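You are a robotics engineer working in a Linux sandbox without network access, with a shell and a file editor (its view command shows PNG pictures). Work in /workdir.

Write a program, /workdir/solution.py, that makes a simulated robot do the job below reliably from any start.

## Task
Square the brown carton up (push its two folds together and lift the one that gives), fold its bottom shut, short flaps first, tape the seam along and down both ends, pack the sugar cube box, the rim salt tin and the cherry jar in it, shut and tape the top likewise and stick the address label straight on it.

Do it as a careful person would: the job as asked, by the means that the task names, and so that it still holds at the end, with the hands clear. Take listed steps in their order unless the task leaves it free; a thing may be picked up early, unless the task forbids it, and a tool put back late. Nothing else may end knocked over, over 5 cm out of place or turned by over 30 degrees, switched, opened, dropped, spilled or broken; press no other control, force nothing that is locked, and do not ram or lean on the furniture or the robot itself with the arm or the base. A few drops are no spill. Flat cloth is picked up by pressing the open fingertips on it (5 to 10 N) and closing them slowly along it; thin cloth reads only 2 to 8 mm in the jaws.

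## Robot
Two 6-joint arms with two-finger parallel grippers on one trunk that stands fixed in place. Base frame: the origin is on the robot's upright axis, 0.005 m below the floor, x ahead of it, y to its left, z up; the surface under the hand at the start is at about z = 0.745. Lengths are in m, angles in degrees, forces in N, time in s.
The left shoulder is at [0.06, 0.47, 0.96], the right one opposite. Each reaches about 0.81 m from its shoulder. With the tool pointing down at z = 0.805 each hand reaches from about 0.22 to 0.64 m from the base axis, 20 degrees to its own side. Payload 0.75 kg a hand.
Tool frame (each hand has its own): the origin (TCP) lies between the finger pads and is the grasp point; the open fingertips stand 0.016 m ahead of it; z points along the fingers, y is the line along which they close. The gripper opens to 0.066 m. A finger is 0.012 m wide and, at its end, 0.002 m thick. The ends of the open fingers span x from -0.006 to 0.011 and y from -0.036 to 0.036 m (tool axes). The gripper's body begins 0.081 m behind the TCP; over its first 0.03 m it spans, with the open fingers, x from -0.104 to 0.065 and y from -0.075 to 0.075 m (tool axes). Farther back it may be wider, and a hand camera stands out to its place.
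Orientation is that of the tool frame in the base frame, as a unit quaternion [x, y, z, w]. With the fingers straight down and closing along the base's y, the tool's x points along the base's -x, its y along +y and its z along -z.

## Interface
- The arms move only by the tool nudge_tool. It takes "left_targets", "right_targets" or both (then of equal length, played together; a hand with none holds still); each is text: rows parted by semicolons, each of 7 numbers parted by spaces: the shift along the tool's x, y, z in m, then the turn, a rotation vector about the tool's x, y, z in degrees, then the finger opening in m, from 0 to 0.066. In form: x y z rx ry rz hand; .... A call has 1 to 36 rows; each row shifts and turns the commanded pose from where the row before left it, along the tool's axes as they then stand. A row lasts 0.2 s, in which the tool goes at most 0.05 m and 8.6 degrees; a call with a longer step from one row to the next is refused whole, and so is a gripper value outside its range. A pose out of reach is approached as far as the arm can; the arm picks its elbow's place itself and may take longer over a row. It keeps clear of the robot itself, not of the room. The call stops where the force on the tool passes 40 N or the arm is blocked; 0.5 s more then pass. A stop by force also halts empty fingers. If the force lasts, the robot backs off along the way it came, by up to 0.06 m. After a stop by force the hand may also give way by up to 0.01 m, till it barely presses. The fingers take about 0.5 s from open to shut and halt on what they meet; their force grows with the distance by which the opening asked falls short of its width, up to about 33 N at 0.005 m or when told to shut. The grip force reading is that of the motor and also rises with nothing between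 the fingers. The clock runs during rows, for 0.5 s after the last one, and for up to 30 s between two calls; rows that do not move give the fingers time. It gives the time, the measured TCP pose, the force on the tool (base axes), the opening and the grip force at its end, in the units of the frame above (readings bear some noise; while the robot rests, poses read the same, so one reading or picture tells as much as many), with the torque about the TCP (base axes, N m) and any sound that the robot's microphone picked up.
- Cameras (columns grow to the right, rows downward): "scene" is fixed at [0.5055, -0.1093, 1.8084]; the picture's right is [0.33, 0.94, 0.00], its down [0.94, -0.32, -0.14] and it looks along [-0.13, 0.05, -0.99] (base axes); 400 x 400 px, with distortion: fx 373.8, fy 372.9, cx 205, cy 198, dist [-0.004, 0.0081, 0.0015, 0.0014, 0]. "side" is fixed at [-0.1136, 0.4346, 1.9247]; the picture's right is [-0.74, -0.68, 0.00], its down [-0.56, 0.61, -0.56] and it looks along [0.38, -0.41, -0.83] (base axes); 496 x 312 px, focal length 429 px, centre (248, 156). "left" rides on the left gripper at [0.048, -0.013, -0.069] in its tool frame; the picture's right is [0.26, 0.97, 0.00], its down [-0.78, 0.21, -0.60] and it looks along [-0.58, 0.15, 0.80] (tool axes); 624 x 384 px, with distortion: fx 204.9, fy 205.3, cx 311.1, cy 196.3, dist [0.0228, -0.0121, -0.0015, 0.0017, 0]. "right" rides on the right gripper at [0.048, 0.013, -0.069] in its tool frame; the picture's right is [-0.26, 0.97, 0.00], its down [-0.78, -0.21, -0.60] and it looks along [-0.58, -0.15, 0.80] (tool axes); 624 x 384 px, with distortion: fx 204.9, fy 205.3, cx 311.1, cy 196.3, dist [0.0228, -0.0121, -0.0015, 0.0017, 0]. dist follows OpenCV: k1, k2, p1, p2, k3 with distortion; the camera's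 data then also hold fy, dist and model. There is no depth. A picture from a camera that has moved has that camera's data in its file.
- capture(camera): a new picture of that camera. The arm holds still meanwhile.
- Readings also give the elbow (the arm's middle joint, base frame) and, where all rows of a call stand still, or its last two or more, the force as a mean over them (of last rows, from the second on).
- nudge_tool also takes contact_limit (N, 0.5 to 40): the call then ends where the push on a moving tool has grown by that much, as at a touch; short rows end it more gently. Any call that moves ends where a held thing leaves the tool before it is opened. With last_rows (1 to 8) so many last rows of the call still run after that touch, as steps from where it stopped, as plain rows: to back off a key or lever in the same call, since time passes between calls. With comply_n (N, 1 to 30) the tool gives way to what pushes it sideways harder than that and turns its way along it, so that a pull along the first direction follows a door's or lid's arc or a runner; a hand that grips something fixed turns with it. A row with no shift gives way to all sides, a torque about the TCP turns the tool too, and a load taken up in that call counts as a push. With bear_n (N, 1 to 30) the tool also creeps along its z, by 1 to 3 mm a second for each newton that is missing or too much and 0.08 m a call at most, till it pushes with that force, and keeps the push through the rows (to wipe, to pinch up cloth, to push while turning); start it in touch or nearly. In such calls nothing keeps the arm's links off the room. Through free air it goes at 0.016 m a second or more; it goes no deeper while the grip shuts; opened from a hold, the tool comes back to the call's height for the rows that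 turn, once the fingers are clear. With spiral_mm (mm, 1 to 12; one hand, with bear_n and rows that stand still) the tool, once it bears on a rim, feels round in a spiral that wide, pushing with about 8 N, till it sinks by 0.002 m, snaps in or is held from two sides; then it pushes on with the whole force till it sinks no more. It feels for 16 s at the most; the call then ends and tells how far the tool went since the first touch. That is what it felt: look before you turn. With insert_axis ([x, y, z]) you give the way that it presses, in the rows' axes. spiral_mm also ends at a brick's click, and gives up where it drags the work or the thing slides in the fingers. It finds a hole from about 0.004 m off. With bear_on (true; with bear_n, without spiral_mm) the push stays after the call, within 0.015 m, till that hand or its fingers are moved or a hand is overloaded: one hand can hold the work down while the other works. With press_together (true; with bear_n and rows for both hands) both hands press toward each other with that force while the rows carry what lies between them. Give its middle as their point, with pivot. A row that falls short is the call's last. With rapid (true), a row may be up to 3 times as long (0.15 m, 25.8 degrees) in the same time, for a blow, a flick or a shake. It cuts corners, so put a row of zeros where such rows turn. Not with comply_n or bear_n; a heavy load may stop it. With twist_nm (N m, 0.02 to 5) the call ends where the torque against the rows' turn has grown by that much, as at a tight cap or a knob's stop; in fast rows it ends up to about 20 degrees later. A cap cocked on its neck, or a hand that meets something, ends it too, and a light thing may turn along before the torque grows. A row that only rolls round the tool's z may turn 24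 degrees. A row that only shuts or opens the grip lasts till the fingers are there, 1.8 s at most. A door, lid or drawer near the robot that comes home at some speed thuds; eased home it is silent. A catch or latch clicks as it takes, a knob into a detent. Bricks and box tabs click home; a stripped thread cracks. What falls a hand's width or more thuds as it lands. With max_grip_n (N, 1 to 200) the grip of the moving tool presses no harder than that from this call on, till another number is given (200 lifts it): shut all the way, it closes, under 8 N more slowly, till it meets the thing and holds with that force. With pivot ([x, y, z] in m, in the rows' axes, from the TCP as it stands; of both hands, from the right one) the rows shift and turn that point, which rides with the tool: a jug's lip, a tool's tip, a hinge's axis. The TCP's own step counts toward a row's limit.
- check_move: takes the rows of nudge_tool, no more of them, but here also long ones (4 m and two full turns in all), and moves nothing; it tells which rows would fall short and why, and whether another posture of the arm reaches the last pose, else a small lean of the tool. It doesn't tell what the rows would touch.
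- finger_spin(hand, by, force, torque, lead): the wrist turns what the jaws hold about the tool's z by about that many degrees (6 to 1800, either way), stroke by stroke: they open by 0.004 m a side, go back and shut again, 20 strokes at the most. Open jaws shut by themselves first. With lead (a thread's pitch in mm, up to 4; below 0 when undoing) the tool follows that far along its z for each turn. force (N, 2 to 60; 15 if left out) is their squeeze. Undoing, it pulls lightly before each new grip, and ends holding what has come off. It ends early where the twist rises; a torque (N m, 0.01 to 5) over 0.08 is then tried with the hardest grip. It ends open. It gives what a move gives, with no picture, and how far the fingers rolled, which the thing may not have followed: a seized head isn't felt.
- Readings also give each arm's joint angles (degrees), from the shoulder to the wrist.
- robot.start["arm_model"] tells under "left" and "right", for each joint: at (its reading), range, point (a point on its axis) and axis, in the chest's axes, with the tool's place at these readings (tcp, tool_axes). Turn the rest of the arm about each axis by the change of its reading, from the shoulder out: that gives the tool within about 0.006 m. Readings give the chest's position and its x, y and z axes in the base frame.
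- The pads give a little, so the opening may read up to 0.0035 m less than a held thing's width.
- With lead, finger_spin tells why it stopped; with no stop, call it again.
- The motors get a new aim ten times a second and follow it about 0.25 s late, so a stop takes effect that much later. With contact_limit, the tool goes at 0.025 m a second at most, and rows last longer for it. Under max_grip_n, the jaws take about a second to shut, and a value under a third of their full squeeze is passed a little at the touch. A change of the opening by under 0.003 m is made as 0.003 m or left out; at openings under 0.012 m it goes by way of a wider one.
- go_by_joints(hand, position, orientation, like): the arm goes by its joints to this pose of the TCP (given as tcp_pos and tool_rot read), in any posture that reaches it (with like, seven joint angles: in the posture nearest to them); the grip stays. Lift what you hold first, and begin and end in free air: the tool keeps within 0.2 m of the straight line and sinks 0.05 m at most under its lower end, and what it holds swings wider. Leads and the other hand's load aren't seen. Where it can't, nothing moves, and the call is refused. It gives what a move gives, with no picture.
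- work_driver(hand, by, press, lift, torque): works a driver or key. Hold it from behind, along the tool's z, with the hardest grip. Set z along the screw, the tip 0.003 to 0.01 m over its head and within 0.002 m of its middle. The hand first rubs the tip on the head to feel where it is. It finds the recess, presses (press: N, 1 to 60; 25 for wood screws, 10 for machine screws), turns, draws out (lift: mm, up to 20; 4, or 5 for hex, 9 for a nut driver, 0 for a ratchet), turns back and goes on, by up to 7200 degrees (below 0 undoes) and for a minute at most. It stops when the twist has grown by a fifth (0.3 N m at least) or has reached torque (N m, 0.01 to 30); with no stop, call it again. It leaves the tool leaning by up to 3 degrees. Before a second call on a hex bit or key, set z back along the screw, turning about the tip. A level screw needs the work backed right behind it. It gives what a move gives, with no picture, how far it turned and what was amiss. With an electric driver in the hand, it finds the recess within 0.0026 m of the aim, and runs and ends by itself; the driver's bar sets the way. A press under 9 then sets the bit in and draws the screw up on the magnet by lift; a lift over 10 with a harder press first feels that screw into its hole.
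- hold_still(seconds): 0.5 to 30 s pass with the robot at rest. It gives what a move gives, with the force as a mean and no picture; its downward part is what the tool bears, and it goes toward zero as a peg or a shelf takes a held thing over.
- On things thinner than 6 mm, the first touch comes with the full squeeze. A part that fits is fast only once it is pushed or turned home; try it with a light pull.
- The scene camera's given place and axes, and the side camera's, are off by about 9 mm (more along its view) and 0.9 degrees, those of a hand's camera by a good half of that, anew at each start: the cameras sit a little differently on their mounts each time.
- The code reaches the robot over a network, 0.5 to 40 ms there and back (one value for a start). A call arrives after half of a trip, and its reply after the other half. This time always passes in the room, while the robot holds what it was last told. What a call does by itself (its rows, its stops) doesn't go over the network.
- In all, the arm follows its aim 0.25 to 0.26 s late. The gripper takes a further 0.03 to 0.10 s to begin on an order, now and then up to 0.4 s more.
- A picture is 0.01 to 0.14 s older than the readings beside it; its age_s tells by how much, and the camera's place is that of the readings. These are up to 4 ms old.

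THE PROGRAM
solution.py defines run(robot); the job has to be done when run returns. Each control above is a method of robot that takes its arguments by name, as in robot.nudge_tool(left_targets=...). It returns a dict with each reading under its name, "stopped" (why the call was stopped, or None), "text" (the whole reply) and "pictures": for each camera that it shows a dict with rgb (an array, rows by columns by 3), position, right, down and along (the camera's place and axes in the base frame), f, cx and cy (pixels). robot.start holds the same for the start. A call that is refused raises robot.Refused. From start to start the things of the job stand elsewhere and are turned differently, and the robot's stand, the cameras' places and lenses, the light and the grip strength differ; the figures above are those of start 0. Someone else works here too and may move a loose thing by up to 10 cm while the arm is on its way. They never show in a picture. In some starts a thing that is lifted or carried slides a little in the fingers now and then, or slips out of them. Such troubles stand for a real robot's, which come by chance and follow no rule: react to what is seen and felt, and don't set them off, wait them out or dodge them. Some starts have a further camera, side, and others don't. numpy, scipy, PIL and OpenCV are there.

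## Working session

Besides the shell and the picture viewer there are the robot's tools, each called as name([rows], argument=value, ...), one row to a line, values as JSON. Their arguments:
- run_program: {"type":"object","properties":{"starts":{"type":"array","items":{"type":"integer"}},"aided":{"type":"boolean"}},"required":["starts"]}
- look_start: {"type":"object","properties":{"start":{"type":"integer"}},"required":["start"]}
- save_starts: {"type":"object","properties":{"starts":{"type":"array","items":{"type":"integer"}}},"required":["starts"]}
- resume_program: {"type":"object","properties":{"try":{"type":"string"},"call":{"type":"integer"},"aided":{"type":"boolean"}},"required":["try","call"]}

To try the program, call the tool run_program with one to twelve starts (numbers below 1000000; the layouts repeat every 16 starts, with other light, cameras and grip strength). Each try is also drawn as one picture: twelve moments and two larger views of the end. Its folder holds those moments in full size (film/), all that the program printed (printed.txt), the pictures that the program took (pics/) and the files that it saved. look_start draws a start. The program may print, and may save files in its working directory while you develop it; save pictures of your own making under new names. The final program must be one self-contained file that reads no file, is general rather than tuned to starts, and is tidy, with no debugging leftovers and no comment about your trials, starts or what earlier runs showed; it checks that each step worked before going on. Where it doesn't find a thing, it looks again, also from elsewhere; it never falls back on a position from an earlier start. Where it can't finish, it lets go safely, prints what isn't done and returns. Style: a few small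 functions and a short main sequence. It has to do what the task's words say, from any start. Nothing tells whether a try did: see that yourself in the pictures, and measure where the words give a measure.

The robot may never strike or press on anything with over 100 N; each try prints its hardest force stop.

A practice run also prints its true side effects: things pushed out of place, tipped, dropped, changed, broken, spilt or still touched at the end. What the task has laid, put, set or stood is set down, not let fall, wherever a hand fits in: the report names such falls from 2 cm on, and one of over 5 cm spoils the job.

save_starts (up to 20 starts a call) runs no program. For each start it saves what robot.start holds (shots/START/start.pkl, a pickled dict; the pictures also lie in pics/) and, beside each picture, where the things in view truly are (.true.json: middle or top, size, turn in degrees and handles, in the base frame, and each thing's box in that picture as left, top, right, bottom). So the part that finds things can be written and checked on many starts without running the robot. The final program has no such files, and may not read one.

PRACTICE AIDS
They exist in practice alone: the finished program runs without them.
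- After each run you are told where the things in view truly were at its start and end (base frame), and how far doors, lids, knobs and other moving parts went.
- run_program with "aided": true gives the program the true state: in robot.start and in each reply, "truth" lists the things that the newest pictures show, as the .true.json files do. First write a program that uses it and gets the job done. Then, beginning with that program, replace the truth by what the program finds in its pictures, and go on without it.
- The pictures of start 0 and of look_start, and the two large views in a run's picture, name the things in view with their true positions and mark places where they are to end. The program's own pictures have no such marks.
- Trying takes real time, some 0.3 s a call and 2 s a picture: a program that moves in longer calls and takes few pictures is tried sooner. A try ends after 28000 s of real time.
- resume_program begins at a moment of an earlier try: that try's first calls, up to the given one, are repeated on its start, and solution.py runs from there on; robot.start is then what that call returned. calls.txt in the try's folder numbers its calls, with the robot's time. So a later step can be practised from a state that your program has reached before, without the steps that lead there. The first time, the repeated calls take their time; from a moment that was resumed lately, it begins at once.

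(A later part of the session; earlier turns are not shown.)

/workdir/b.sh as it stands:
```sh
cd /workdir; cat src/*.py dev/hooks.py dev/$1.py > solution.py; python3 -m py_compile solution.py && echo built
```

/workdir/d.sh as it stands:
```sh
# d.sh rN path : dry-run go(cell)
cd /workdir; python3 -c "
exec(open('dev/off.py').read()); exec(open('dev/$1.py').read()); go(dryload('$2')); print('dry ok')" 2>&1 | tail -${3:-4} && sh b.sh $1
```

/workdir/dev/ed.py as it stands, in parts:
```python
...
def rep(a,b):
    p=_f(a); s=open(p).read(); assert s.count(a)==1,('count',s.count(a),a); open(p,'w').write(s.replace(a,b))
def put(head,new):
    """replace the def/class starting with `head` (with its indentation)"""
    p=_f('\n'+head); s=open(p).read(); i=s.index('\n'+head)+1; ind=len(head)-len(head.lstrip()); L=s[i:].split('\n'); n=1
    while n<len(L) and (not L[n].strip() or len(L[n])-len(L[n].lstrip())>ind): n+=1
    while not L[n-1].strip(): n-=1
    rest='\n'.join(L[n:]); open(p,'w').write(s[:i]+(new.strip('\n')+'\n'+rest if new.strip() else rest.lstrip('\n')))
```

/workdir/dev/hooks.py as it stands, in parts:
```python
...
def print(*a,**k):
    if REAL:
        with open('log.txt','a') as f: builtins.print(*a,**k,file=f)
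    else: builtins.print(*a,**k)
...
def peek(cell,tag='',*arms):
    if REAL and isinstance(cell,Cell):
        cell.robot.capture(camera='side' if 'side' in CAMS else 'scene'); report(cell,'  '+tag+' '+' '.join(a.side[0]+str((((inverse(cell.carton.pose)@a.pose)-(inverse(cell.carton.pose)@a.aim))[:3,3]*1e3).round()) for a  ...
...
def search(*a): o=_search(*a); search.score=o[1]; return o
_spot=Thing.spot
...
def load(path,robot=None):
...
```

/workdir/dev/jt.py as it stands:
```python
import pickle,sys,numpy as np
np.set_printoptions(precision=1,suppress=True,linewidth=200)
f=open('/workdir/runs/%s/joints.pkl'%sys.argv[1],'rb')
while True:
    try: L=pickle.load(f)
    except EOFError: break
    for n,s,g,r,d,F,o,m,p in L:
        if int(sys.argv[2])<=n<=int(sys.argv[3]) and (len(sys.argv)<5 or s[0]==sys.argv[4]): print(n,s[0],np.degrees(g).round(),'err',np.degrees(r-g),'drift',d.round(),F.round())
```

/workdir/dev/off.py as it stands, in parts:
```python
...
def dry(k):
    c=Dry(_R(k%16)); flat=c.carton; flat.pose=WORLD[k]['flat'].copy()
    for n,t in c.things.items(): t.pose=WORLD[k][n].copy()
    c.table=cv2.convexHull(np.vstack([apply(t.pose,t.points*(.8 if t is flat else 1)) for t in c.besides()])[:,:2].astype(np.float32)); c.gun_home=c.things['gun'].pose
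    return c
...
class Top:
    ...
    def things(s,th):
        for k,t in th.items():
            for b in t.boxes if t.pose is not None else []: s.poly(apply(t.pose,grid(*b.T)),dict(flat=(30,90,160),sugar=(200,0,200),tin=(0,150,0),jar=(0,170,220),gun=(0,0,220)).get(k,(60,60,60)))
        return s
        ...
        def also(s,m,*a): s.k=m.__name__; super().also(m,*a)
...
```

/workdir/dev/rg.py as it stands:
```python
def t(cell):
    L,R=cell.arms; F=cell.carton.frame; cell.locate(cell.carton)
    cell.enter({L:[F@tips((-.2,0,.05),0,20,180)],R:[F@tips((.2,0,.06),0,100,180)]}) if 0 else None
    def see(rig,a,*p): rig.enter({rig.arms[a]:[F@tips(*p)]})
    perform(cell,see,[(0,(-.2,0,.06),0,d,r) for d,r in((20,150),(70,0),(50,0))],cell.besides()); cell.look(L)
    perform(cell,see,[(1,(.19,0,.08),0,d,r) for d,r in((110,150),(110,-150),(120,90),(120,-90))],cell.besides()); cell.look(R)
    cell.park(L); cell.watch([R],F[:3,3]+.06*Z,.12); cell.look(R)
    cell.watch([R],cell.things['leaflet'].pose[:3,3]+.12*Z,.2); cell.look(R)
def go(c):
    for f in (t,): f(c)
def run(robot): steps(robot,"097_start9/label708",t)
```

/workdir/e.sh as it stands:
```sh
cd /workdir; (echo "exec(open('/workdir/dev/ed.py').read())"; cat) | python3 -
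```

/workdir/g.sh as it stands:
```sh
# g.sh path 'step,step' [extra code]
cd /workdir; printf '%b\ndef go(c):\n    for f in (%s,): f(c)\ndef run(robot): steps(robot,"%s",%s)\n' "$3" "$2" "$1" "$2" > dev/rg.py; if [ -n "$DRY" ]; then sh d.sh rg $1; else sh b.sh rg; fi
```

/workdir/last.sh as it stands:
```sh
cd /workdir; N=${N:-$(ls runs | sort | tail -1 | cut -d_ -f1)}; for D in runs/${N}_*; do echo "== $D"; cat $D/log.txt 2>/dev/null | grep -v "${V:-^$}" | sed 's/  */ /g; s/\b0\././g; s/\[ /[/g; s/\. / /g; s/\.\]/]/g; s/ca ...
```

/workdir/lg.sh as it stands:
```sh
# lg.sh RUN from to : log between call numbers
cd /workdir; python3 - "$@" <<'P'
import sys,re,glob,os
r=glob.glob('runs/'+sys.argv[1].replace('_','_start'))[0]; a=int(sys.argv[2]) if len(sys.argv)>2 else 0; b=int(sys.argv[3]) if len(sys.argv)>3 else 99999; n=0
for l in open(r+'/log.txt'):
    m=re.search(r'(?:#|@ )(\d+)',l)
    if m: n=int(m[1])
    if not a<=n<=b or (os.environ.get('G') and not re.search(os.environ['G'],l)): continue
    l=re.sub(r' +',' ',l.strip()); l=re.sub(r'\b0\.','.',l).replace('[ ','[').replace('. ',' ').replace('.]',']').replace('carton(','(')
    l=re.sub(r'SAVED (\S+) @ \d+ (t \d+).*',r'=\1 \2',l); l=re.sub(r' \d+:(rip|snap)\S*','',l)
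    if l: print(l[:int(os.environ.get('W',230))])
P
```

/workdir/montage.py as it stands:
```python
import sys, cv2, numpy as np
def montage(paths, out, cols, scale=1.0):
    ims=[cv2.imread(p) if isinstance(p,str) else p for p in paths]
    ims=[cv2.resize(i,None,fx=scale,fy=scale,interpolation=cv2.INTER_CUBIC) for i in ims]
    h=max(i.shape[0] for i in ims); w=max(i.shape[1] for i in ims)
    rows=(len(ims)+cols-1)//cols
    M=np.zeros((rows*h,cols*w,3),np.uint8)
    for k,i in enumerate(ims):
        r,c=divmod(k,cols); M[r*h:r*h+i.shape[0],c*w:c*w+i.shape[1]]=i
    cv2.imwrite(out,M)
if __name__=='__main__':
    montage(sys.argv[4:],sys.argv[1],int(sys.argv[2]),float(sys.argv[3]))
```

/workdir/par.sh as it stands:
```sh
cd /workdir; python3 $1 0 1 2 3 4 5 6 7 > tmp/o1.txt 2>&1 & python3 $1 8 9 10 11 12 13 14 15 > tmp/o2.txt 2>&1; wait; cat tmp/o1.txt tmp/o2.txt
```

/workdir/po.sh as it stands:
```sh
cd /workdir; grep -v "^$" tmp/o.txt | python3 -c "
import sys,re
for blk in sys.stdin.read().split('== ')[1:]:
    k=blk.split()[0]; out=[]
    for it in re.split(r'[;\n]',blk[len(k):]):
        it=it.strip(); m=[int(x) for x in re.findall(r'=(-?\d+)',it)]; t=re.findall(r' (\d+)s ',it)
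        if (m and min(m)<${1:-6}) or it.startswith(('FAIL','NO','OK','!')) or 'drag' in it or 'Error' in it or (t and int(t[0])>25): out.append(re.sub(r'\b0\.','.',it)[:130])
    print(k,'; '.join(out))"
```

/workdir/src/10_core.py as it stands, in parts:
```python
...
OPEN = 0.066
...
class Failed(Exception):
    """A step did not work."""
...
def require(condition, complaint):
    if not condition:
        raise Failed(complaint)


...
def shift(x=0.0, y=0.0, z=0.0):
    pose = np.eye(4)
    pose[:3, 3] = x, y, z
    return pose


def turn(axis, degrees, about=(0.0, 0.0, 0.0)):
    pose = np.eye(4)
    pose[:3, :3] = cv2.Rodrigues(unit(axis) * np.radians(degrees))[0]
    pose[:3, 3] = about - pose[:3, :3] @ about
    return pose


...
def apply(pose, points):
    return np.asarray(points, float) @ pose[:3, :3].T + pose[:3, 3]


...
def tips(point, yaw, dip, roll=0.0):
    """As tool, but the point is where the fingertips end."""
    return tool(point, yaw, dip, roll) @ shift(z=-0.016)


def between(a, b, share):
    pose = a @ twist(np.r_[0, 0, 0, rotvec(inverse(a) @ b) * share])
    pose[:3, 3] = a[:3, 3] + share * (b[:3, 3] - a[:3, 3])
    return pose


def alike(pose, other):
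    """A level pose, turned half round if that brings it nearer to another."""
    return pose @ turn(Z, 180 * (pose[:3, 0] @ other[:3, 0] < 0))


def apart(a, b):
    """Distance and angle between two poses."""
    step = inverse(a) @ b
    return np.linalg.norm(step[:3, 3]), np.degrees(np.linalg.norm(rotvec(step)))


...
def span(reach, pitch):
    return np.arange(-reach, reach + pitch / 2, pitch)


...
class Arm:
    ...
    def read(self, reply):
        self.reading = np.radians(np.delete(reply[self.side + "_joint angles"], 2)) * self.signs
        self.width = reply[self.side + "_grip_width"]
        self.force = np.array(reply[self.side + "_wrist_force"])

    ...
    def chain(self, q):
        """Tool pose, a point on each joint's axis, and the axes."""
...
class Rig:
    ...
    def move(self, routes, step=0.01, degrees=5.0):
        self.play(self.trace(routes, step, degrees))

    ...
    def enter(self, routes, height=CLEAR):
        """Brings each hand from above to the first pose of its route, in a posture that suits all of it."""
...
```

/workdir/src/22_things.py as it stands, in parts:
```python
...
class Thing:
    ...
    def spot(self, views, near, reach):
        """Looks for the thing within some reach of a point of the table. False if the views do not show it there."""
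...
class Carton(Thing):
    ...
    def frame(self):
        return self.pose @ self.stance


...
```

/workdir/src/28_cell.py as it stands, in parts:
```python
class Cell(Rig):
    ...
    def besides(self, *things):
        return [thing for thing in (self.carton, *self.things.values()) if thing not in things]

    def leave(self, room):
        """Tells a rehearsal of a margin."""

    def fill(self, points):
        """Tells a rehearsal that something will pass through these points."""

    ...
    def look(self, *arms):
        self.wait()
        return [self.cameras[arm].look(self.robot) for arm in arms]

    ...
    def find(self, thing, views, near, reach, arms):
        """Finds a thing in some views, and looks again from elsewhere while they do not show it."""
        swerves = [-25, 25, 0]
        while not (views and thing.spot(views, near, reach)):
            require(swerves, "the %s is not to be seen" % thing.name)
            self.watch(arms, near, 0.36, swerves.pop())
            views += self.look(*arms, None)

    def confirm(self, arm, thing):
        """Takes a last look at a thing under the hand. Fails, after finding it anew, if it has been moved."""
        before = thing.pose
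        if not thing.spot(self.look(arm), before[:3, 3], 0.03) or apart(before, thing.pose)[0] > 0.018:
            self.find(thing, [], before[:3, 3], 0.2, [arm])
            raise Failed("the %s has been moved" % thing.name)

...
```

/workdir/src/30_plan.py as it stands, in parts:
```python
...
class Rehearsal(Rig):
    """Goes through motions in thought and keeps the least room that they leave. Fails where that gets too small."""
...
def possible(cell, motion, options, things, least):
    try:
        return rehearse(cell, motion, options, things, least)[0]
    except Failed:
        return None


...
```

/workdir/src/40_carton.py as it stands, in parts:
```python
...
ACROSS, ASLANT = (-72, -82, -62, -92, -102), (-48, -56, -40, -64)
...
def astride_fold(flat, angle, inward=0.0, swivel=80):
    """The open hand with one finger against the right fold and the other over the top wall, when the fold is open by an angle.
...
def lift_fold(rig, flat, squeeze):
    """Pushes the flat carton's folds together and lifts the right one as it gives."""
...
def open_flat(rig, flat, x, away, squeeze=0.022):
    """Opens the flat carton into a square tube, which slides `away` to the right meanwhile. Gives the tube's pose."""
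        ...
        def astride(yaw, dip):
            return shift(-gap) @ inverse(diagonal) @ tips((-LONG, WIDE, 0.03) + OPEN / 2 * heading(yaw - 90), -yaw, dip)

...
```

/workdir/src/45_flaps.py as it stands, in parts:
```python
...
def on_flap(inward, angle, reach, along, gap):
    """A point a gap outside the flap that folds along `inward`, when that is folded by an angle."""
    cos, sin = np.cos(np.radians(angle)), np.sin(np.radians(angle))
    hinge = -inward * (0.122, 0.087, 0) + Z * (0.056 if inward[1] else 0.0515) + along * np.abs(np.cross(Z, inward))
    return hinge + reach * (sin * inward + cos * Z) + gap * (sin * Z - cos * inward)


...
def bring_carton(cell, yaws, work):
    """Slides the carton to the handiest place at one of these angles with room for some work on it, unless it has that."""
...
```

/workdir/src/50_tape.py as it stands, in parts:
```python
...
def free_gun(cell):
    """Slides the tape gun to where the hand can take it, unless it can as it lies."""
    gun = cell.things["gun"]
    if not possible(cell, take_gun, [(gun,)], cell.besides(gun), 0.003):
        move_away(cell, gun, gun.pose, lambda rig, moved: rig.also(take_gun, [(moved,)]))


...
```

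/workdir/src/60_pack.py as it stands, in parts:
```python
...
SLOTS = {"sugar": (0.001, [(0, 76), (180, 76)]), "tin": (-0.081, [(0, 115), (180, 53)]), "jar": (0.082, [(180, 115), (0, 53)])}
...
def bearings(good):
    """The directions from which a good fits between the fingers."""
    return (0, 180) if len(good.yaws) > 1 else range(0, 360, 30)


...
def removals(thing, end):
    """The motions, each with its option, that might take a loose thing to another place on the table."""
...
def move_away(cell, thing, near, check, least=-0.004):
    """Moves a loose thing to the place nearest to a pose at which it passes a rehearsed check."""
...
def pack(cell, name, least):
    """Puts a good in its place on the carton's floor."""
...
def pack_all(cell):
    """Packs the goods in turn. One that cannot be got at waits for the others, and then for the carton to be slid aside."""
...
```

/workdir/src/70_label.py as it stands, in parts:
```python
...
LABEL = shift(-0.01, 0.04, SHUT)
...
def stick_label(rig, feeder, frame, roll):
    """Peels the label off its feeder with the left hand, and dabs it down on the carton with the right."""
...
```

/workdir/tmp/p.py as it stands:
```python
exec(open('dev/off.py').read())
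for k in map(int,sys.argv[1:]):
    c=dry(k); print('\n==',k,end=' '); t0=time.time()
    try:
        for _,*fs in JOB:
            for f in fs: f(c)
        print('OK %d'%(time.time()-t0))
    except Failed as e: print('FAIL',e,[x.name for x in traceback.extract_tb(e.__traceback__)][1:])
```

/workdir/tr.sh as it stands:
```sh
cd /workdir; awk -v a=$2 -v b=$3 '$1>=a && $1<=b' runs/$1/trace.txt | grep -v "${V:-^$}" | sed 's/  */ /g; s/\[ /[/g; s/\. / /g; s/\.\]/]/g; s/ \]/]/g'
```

```bash
cd /workdir && for k in 1 10; do grep "jaws l" runs/100_start$k/trace.txt | tail -4 | awk '{for(i=1;i<=NF;i++) if($i~/^w/){printf "%s:%s ",$1,$i;break}}'; done; echo; sh tr.sh 100_start6 528 537 | cut -c1-120; python3 dev/jt.py 100_start6 528 540 r; grep "#530" runs/100_start6/log.txt
cat > tmp/x.txt <<'E'
def trial(cell):
    left,right=cell.arms; frame=cell.carton.frame; fold=30
    stages=[(0,.022),*((a,0) for a in (0,10,20,30))]
    left.grip,right.grip=OPEN,.05
    R=[frame@shift(-.025)@tips(on_flap(-X,a,.068,0,g+.002),0,90,-90) for a,g in stages]
    L=[frame@tips(on_flap(X,a,.064,0,g+.003),0,3+.6*a) for a,g in stages]
    cell.enter({left:L,right:R})
    for i in (1,2,3,4,4):
        cell.move({left:L[i:i+1],right:R[i:i+1]},step=.008); peek(cell,'s%d'%i,left,right)
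E
DRY=1 sh g.sh 100_start14/stand_on_end213 trial "$(cat tmp/x.txt)"
```

```text
800:w65.8 802:w65.8 806:w65.8 810:w65.8 591:w21.5 702:w0.4 724:w11.8 777:w65.9 
528 rise l[258 12 1158] e[-2.1 1 -1.7] f[0 -1 -5] w64.2 r[233 -299 1163] e[-1.8 -2.4 2.6] f[-1 2 -8] w65.8
529 swing l[399 -30 1158] e[0.9 -0.8 -2.4] f[-10 9 -4] w64.2
533 swing r[282 -324 1241] e[-1.7 -0.1 -0.7] f[5 5 7] w65.8
528 r [ 46. -33. 102.  -3.  88.   4.] err [-0.8 -0.7  0.   0.9  0.1 -1.3] drift [ 1. -1. -1.  1.  1. -1.] [-1.  2. -8.]
533 r [  8. -51. 148. -52. -52.  10.] err [ 0.2 -0.3  0.4  0.6 -0.2 -0.6] drift [-1. -1.  1. -1. -1.  1.] [5. 5. 7.]
  #530 nudge_tool None right hand out of reach, approached as far as the arm can: row 16 (row 16: the arm can't take that pose from this posture; short by 0.006 m and 5.0 degrees)
dry ok
built
```

resume_program(try="100_start14", call=213, aided=true)

```text
start 14: the program ran to its end; ended at 400 s after 15 calls; force stops 0; side effects: gift carton left bottom is still touched; gift carton right bottom is still touched; picture: runs/101_start14/film.png
truly, at the start (base frame, m): brown carton middle [0.339, -0.093, 0.738], turned -91.0 degrees; sugar cube box middle [0.24, 0.155, 0.753], turned -91.0 degrees; brown carton inside top [0.289, -0.092, 0.824], turned -91.0 degrees; rim salt tin middle [0.388, 0.073, 0.753], turned -108.0 degrees; cherry jar middle [0.471, 0.057, 0.766], turned 162.0 degrees; address label middle [0.451, 0.179, 0.811], turned -91.0 degrees; label feeder middle [0.477, 0.179, 0.773], turned -91.0 degrees; brown carton left wall middle [0.34, -0.058, 0.744], turned to 2.0 degrees (shut 90.0, open 0.0); brown carton left bottom flap middle [0.245, -0.055, 0.744], turned to 0.0 degrees (shut 90.0, open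 0.0); brown carton front bottom flap middle [0.24, -0.09, 0.738], turned to 0.0 degrees (shut 90.0, open 0.0); brown carton left top flap middle [0.435, -0.06, 0.744], turned to 0.0 degrees (shut 90.0, open 0.0); brown carton back bottom flap middle [0.236, -0.26, 0.747], turned to 0.0 degrees (shut 90.0, open 0.0); brown carton front top flap middle [0.438, -0.095, 0.738], turned to 0.0 degrees (shut 90.0, open 0.0); brown carton back wall middle [0.334, -0.263, 0.747], turned to 178.0 degrees (shut 90.0, open 0.0); brown carton right bottom flap middle [0.239, -0.295, 0.741], turned to -0.0 degrees (shut 90.0, open 0.0); brown carton right wall middle [0.334, -0.298, 0.741], turned to 2.0 degrees (shut 90.0, open 0.0)
truly, at the end (base frame, m): brown carton middle [0.317, -0.212, 0.877], turned -70.0 degrees; sugar cube box middle [0.24, 0.155, 0.753], turned -91.0 degrees; brown carton inside top [0.399, -0.182, 0.927], turned -70.0 degrees; rim salt tin middle [0.388, 0.073, 0.753], turned -108.0 degrees; cherry jar middle [0.467, 0.073, 0.766], turned 155.0 degrees; address label middle [0.451, 0.179, 0.811], turned -91.0 degrees; brown carton left bottom flap middle [0.363, -0.088, 0.969], turned to 21.8 degrees (shut 90.0, open 0.0); brown carton right bottom flap middle [0.437, -0.283, 0.968], turned to 25.3 degrees (shut 90.0, open 0.0); brown carton back bottom flap middle [0.483, -0.161, 0.976], turned to 0.0 degrees (shut 90.0, open 0.0); brown carton front bottom flap middle [0.317, -0.212, 0.976], turned to 0.0 degrees (shut 90.0, open 0.0); brown carton left wall middle [0.358, -0.072, 0.877], turned to 86.6 degrees (shut 90.0, open 0.0); brown carton right wall middle [0.443, -0.301, 0.878], turned to 86.6 degrees (shut 90.0, open 0.0); brown carton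 back wall middle [0.483, -0.161, 0.877], turned to 93.4 degrees (shut 90.0, open 0.0); brown carton left top flap middle [0.358, -0.073, 0.782], turned to 0.8 degrees (shut 90.0, open 0.0); brown carton right top flap middle [0.443, -0.301, 0.783], turned to -0.0 degrees (shut 90.0, open 0.0); brown carton back top flap middle [0.483, -0.161, 0.779], turned to 0.3 degrees (shut 90.0, open 0.0)
truly, parts that move: brown carton left wall turns from 90 (shut) to 0 (open) degrees: 2 at the start, 2 to 135 on the way, 86.6 at the end; brown carton left bottom flap turns from 90 (shut) to 0 (open) degrees: 0 at the start, 0 to 21.8 on the way, 21.8 at the end; brown carton front bottom flap turns from 90 (shut) to 0 (open) degrees: 0 at the start, 0 to 0 on the way, 0 at the end; brown carton left top flap turns from 90 (shut) to 0 (open) degrees: 0 at the start, 0 to 0.8 on the way, 0.8 at the end; brown carton back bottom flap turns from 90 (shut) to 0 (open) degrees: 0 at the start, 0 to 0 on the way, 0 at the end; brown carton front top flap turns from 90 (shut) to 0 (open) degrees: 0 at the start, 0 to 0.5 on the way, 0.5 at the end; brown carton back wall turns from 90 (shut) to 0 (open) degrees: 178 at the start, 45 to 178 on the way, 93.4 at the end; brown carton right bottom flap turns from 90 (shut) to 0 (open) degrees: -0 at the start, -0 to 25.3 on the way, 25.3 at the end
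```

```bash
cd /workdir && sh last.sh
```

```text
== runs/101_start14
#219 s1 l[-  2] r[- - -1] err [-2 3 -2] yaw 2.8 roll -0 tilt .0 th 88 fl 0 0 0 0 | 0 0 0 ?
#221 s2 l[- 1 -1] r[3 1 -1] err [-1 4 -2] yaw 2.7 roll -0 tilt -.0 th 87 fl 6 6 0 0 | 0 0 0 ?
#223 s3 l[1 1 1] r[7 3 1] err [3 6 -2] yaw 3.5 roll 0 tilt .0 th 87 fl 14 15 0 0 | 0 0 ? 0
#225 s4 l[ 1 6] r[7 4 1] err [3 4 -2] yaw 3.7 roll 0 tilt .1 th 87 fl 21 25 0 0 | 0 0 ? 0
#227 s4 l[ 1 5] r[6 3 1] err [3 4 -2] yaw 3.6 roll 0 tilt .1 th 87 fl 21 25 0 0 | 0 0 ? 0
SAVED trial227 @ 227 t 400 real 386
```

```bash
cd /workdir && cat > tmp/q.py <<'E'
exec(open('dev/off.py').read())
c=dry(1)
for r in sorted(glob.glob('runs/100*/joints.pkl')):
    f=open(r,'rb'); D=[]
    while True:
        try: D+=pickle.load(f)
        except EOFError: break
    R=[(np.degrees(d[3][2]),np.linalg.norm((c.right.chain(d[3])[1][3]-c.right.shoulder)[:2])*1e3,c.right.chain(d[3])[1][3][2]*1e3,d[0],np.linalg.norm(d[5])) for d in D]
    print(r[9:16],np.array(sorted(R)[::-1][:6:2]).round().astype(int).tolist(),'maxF',np.array(sorted(R,key=lambda x:-x[4])[:1]).round().astype(int).tolist())
E
python3 tmp/q.py; W=130 G='spot|down|drag|FAIL|plan rem' sh lg.sh 100_0 38 690 | sed 's/\[.pack_all.*//; s/.*plan remove/pr/' | grep -v "gun\|fold"
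```

```text
start0/ [[149, 216, 956, 626, 17], [143, 97, 1188, 630, 7], [141, 158, 1162, 397, 7]] maxF [[34, 470, 1322, 646, 35]]
start1/ [[155, 189, 947, 576, 10], [153, 199, 944, 578, 10], [152, 200, 945, 580, 10]] maxF [[44, 445, 1334, 252, 33]]
start10 [[154, 190, 945, 542, 11], [154, 190, 944, 552, 13], [154, 190, 944, 549, 8]] maxF [[75, 505, 869, 149, 34]]
start14 [[142, 254, 969, 179, 6], [141, 223, 1087, 21, 7], [137, 278, 957, 59, 7]] maxF [[52, 550, 1102, 278, 29]]
start3/ [[159, 168, 957, 686, 10], [157, 177, 956, 688, 8], [157, 179, 956, 690, 6]] maxF [[48, 555, 1108, 277, 31]]
start6/ [[170, 107, 1001, 573, 6], [169, 106, 1003, 544, 8], [169, 106, 1005, 602, 9]] maxF [[43, 582, 945, 492, 32]]
pr 0s room 15 [move_good 0 jar(.384 -.011 0) 0 90 (.324 .079 0) .085]
spot jar .92 (.387 -.013 0) [-1 3]
#70 down jar [5 -2 3] yaw -57 w 47.9 49.7
pr 1s room 6 [move_good 0 tin(.379 .245 0) 30 90 (.360 -.030 40) .085]
spot tin .65 (.375 .246 0) [-7 4]
#553 down tin [-1 -4 5] yaw -98 w 52.8 65.8
spot tin .81 (.358 -.030 0) [-4 4]
#570 down tin [-4 -2 2] yaw -58 w 63.7 53.2
spot jar .84 (.323 .075 0) [-6 -2]
#596 down jar [7 7 1] yaw -56 w 63.7 46.9
pr 0s room 10 [move_good 1 box(.503 -.033 -11) 0 75 (.300 .030 90) .085]
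spot box .23 NO
spot box .62 (.507 .051 -1) [-4 20] -1
FAILED the sugar cube box has been moved 
FAILED there is no room to take a good 
FAILED there is no room to take a good 
```

```bash
cd /workdir && sh e.sh <<'E'
rep("[170, 69.5, 170, 171, 122, 171]","[170, 69.5, 161, 171, 122, 171]")
put("def lift_fold(", '''def lift_fold(rig, flat):
    """Pushes the flat carton's folds together, ever harder, and lifts the right one till it gives."""
    left, right = rig.arms

    def reach(*stages):
        rig.move({right: [astride_fold(flat, *stage) for stage in stages]}, step=0.004)
        return np.linalg.norm(apply(left.pose, (0, 0, 0.016)) - apply(right.pose, (0, -OPEN / 2, 0.008)))

    width = reach((2, 0.012))
    for squeeze in (0.025, 0.033, 0.041):
        gave = width - reach((8, squeeze), (14, squeeze), (22, 0.014), (32, 0.009))
        peek(rig, "gave %.4f" % gave, *rig.arms)
        if gave > 0.005:
            return
    reach((3, 0.008), (3, -0.015))
    raise Failed("the fold did not give")
''')
rep("def open_flat(rig, flat, x, away, squeeze=0.022):","def open_flat(rig, flat, x, away):")
rep("lift_fold(rig, flat, squeeze)","lift_fold(rig, flat)")
rep("np.interp(angle, (0, 70), (15, 55))","np.interp(angle, (0, 30, 70), (3, 21, 55))")
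rep("((15, 45), (35, 45), (30, 25), (45, 30))]","((9, 45), (35, 45), (9, 25), (30, 25), (45, 30))]")
rep("turn(Z, 180) @ astride(45, 35)","turn(Z, 180) @ astride(aslant, 57 - aslant / 2)")
put("def removals(", '''def removals(thing, end):
    """The motions, each with its option, that might take a loose thing to another place on the table."""
    if thing.name == "tape gun":
        return [(shove_gun, thing, end, roll) for roll in (0, 180)]
    turns, end = ((0, 180), alike(end, thing.pose)) if len(thing.yaws) > 1 else ((0, -40, 40), end)
    lifts = [(move_good, side, thing, yaw, dip, end @ turn(Z, by), 0.085)
             for dip, yaw, side, by in itertools.product((90, 75, 62), bearings(thing), (0, 1), turns)]
    return lifts + [(drag_good, side, thing, yaw + 90, dip, end) for dip, yaw, side in itertools.product((90, 83), bearings(thing), (0, 1))]
''')
put("def free_gun(", "")
rep("    free_gun(cell)\n","    free(cell, gun, take_gun, lambda moved: [(moved,)])\n")
rep('''def make_room(''','''def free(cell, thing, motion, options):
    """Slides a loose thing to where a motion can take it, unless it can as it lies."""
    if not possible(cell, motion, options(thing), cell.besides(thing), 0.003):
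        move_away(cell, thing, thing.pose, lambda rig, moved: rig.also(motion, options(moved)))


def make_room(''')
put("def pack_all(", '''def pack_all(cell):
    """Packs the goods in turn. One that cannot be got at waits for the others; then it is freed, and the carton slid aside."""
    def lifts(good):
        return itertools.product((0, 1), [good], bearings(good), (90, 75), [good.pose], [0.085])

    def stand_aside(rig, carton):
        require(carton.pose[1, 3] < -0.235, "the carton is near the goods")

    for i, least in enumerate((0.004, 0.004, 0.004, 0.001, -0.004)):
        for name in [name for name in SLOTS if name in cell.things]:
            with contextlib.suppress(Cramped):
                if i == 2:
                    bring_carton(cell, ACROSS, stand_aside)
                if i % 2:
                    free(cell, cell.things[name], move_good, lifts)
                pack(cell, name, least)
    require(SLOTS.keys().isdisjoint(cell.things), "there is no room to take a good")
''')
put("    def confirm(self, arm, thing):\n        \"\"\"Takes", '''    def confirm(self, arm, thing):
        """Takes a last look at a thing under the hand. Fails, after finding it anew, if it has been moved."""
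        before = thing.pose
        seen = thing.spot(self.look(arm), before[:3, 3], 0.03, 0.42)
        if not seen:
            self.find(thing, [], before[:3, 3], 0.2, [arm])
        require(seen and np.all(np.less(apart(before, thing.pose), (0.018, 12))), "the %s has been moved" % thing.name)
''')
put("    def spot(", '''    def spot(self, views, near, reach, least=0.3):
        """Looks for the thing within some reach of a point of the table. False if the views do not show it there."""
        steps = span(reach, self.pitch)
        pose, score = search(views, self.marks, near[2], near[0] + steps, near[1] + steps, self.yaws)
        if score > least:
            self.pose = pose if self.pose is None else alike(pose, self.pose)
        return score > least
''')
rep("def spot(s,views,near,reach):\n    ok=_spot(s,views,near,reach)","def spot(s,views,near,reach,*a):\n    ok=_spot(s,views,near,reach,*a)")
rep('''    def stand(self, points):
        """Tells''','''    def avoid(self, arm, thing):
        """Tells a rehearsal that a hand should now be clear of a thing which it touches at other times."""

    def stand(self, points):
        """Tells''')
rep('''    def stand(self, points):
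        self.leave''','''    def avoid(self, arm, thing):
        other, balls = Rehearsal(self.cell, [thing], self.least), arm.balls(arm.q)
        other.fill(balls[:, :3], balls[:, 3])
        self.leave(other.room)

    def stand(self, points):
        self.leave''')
rep("def stick_label(rig, feeder, frame, roll):","def stick_label(rig, feeder, carton, roll):")
rep("0, 20, roll), frame @ LABEL","0, 20, roll), carton.frame @ LABEL")
rep('''    rig.move({left: approach}, step=0.008)
''','''    for pose in approach[1:]:
        rig.move({left: [pose]}, step=0.008)
        rig.avoid(left, carton)
''')
rep("return [(feeder, carton.frame, roll) for","return [(feeder, carton, roll) for")
rep('''up to three times, letting go and looking again in between."""
    for _ in range(2):''','''up to five times, letting go and looking again in between."""
    for _ in range(4):''')
rep("        def stand(s,p): s.k='table'","        def avoid(s,*a): s.k='avoid'; super().avoid(*a)\n        def stand(s,p): s.k='table'")
E
grep -n "^$" -A1 src/50_tape.py | grep -c "^[0-9]*-$"; time sh par.sh tmp/p.py > tmp/o.txt; sh po.sh 2 | sed 's/NO move_it_away[^;]*; //g; s/?[^;]*; //g; s/remove 0s[^;]*; /drag; /g'; sh b.sh rr
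```

```text
0
0 move_it_away 5s [(.598 -.106 -57)] remove=1 move_good=1 leaflet/box=7; drag; OK 68
1 drag; work_on_the_carton 3s [(.380 -.180 -48)] stick_label=0; work_on_the_carton 3s [(.380 -.180 -48)] stick_label=0; stick_label 0s [feeder(.431 .098 3) (.380 -.180 -48) 90] avoid=0 base/r35=0 base/r33=4; OK 37
2 OK 14
3 OK 48
4 OK 27
5 OK 15
6 OK 63
7 OK 14
8 drag; OK 55
9 OK 24
10 drag; work_on_the_carton 5s [(.380 -.180 -48)] stick_label=0; work_on_the_carton 5s [(.380 -.180 -48)] stick_label=0; stick_label 0s [feeder(.433 .078 5) (.380 -.180 -48) 90] avoid=0 base/r35=0 base/r33=2; OK 77
11 OK 19
12 OK 22
13 OK 29
14 drag; OK 72
15 OK 66
built
real	6m8.078s
user	10m50.525s
sys	0m0.268s
```

```bash
cd /workdir && sh e.sh <<'E'
rep("                if i % 2:\n","                if i > 2:\n")
rep("then it is freed, and the carton slid aside.","then the carton is slid aside, then the good itself.")
E
python3 tmp/p.py 0 > tmp/o.txt; sh po.sh 3 | sed 's/NO move_it_away[^;]*; //g'; sh b.sh rr
```

```text
0 OK 70
built
```

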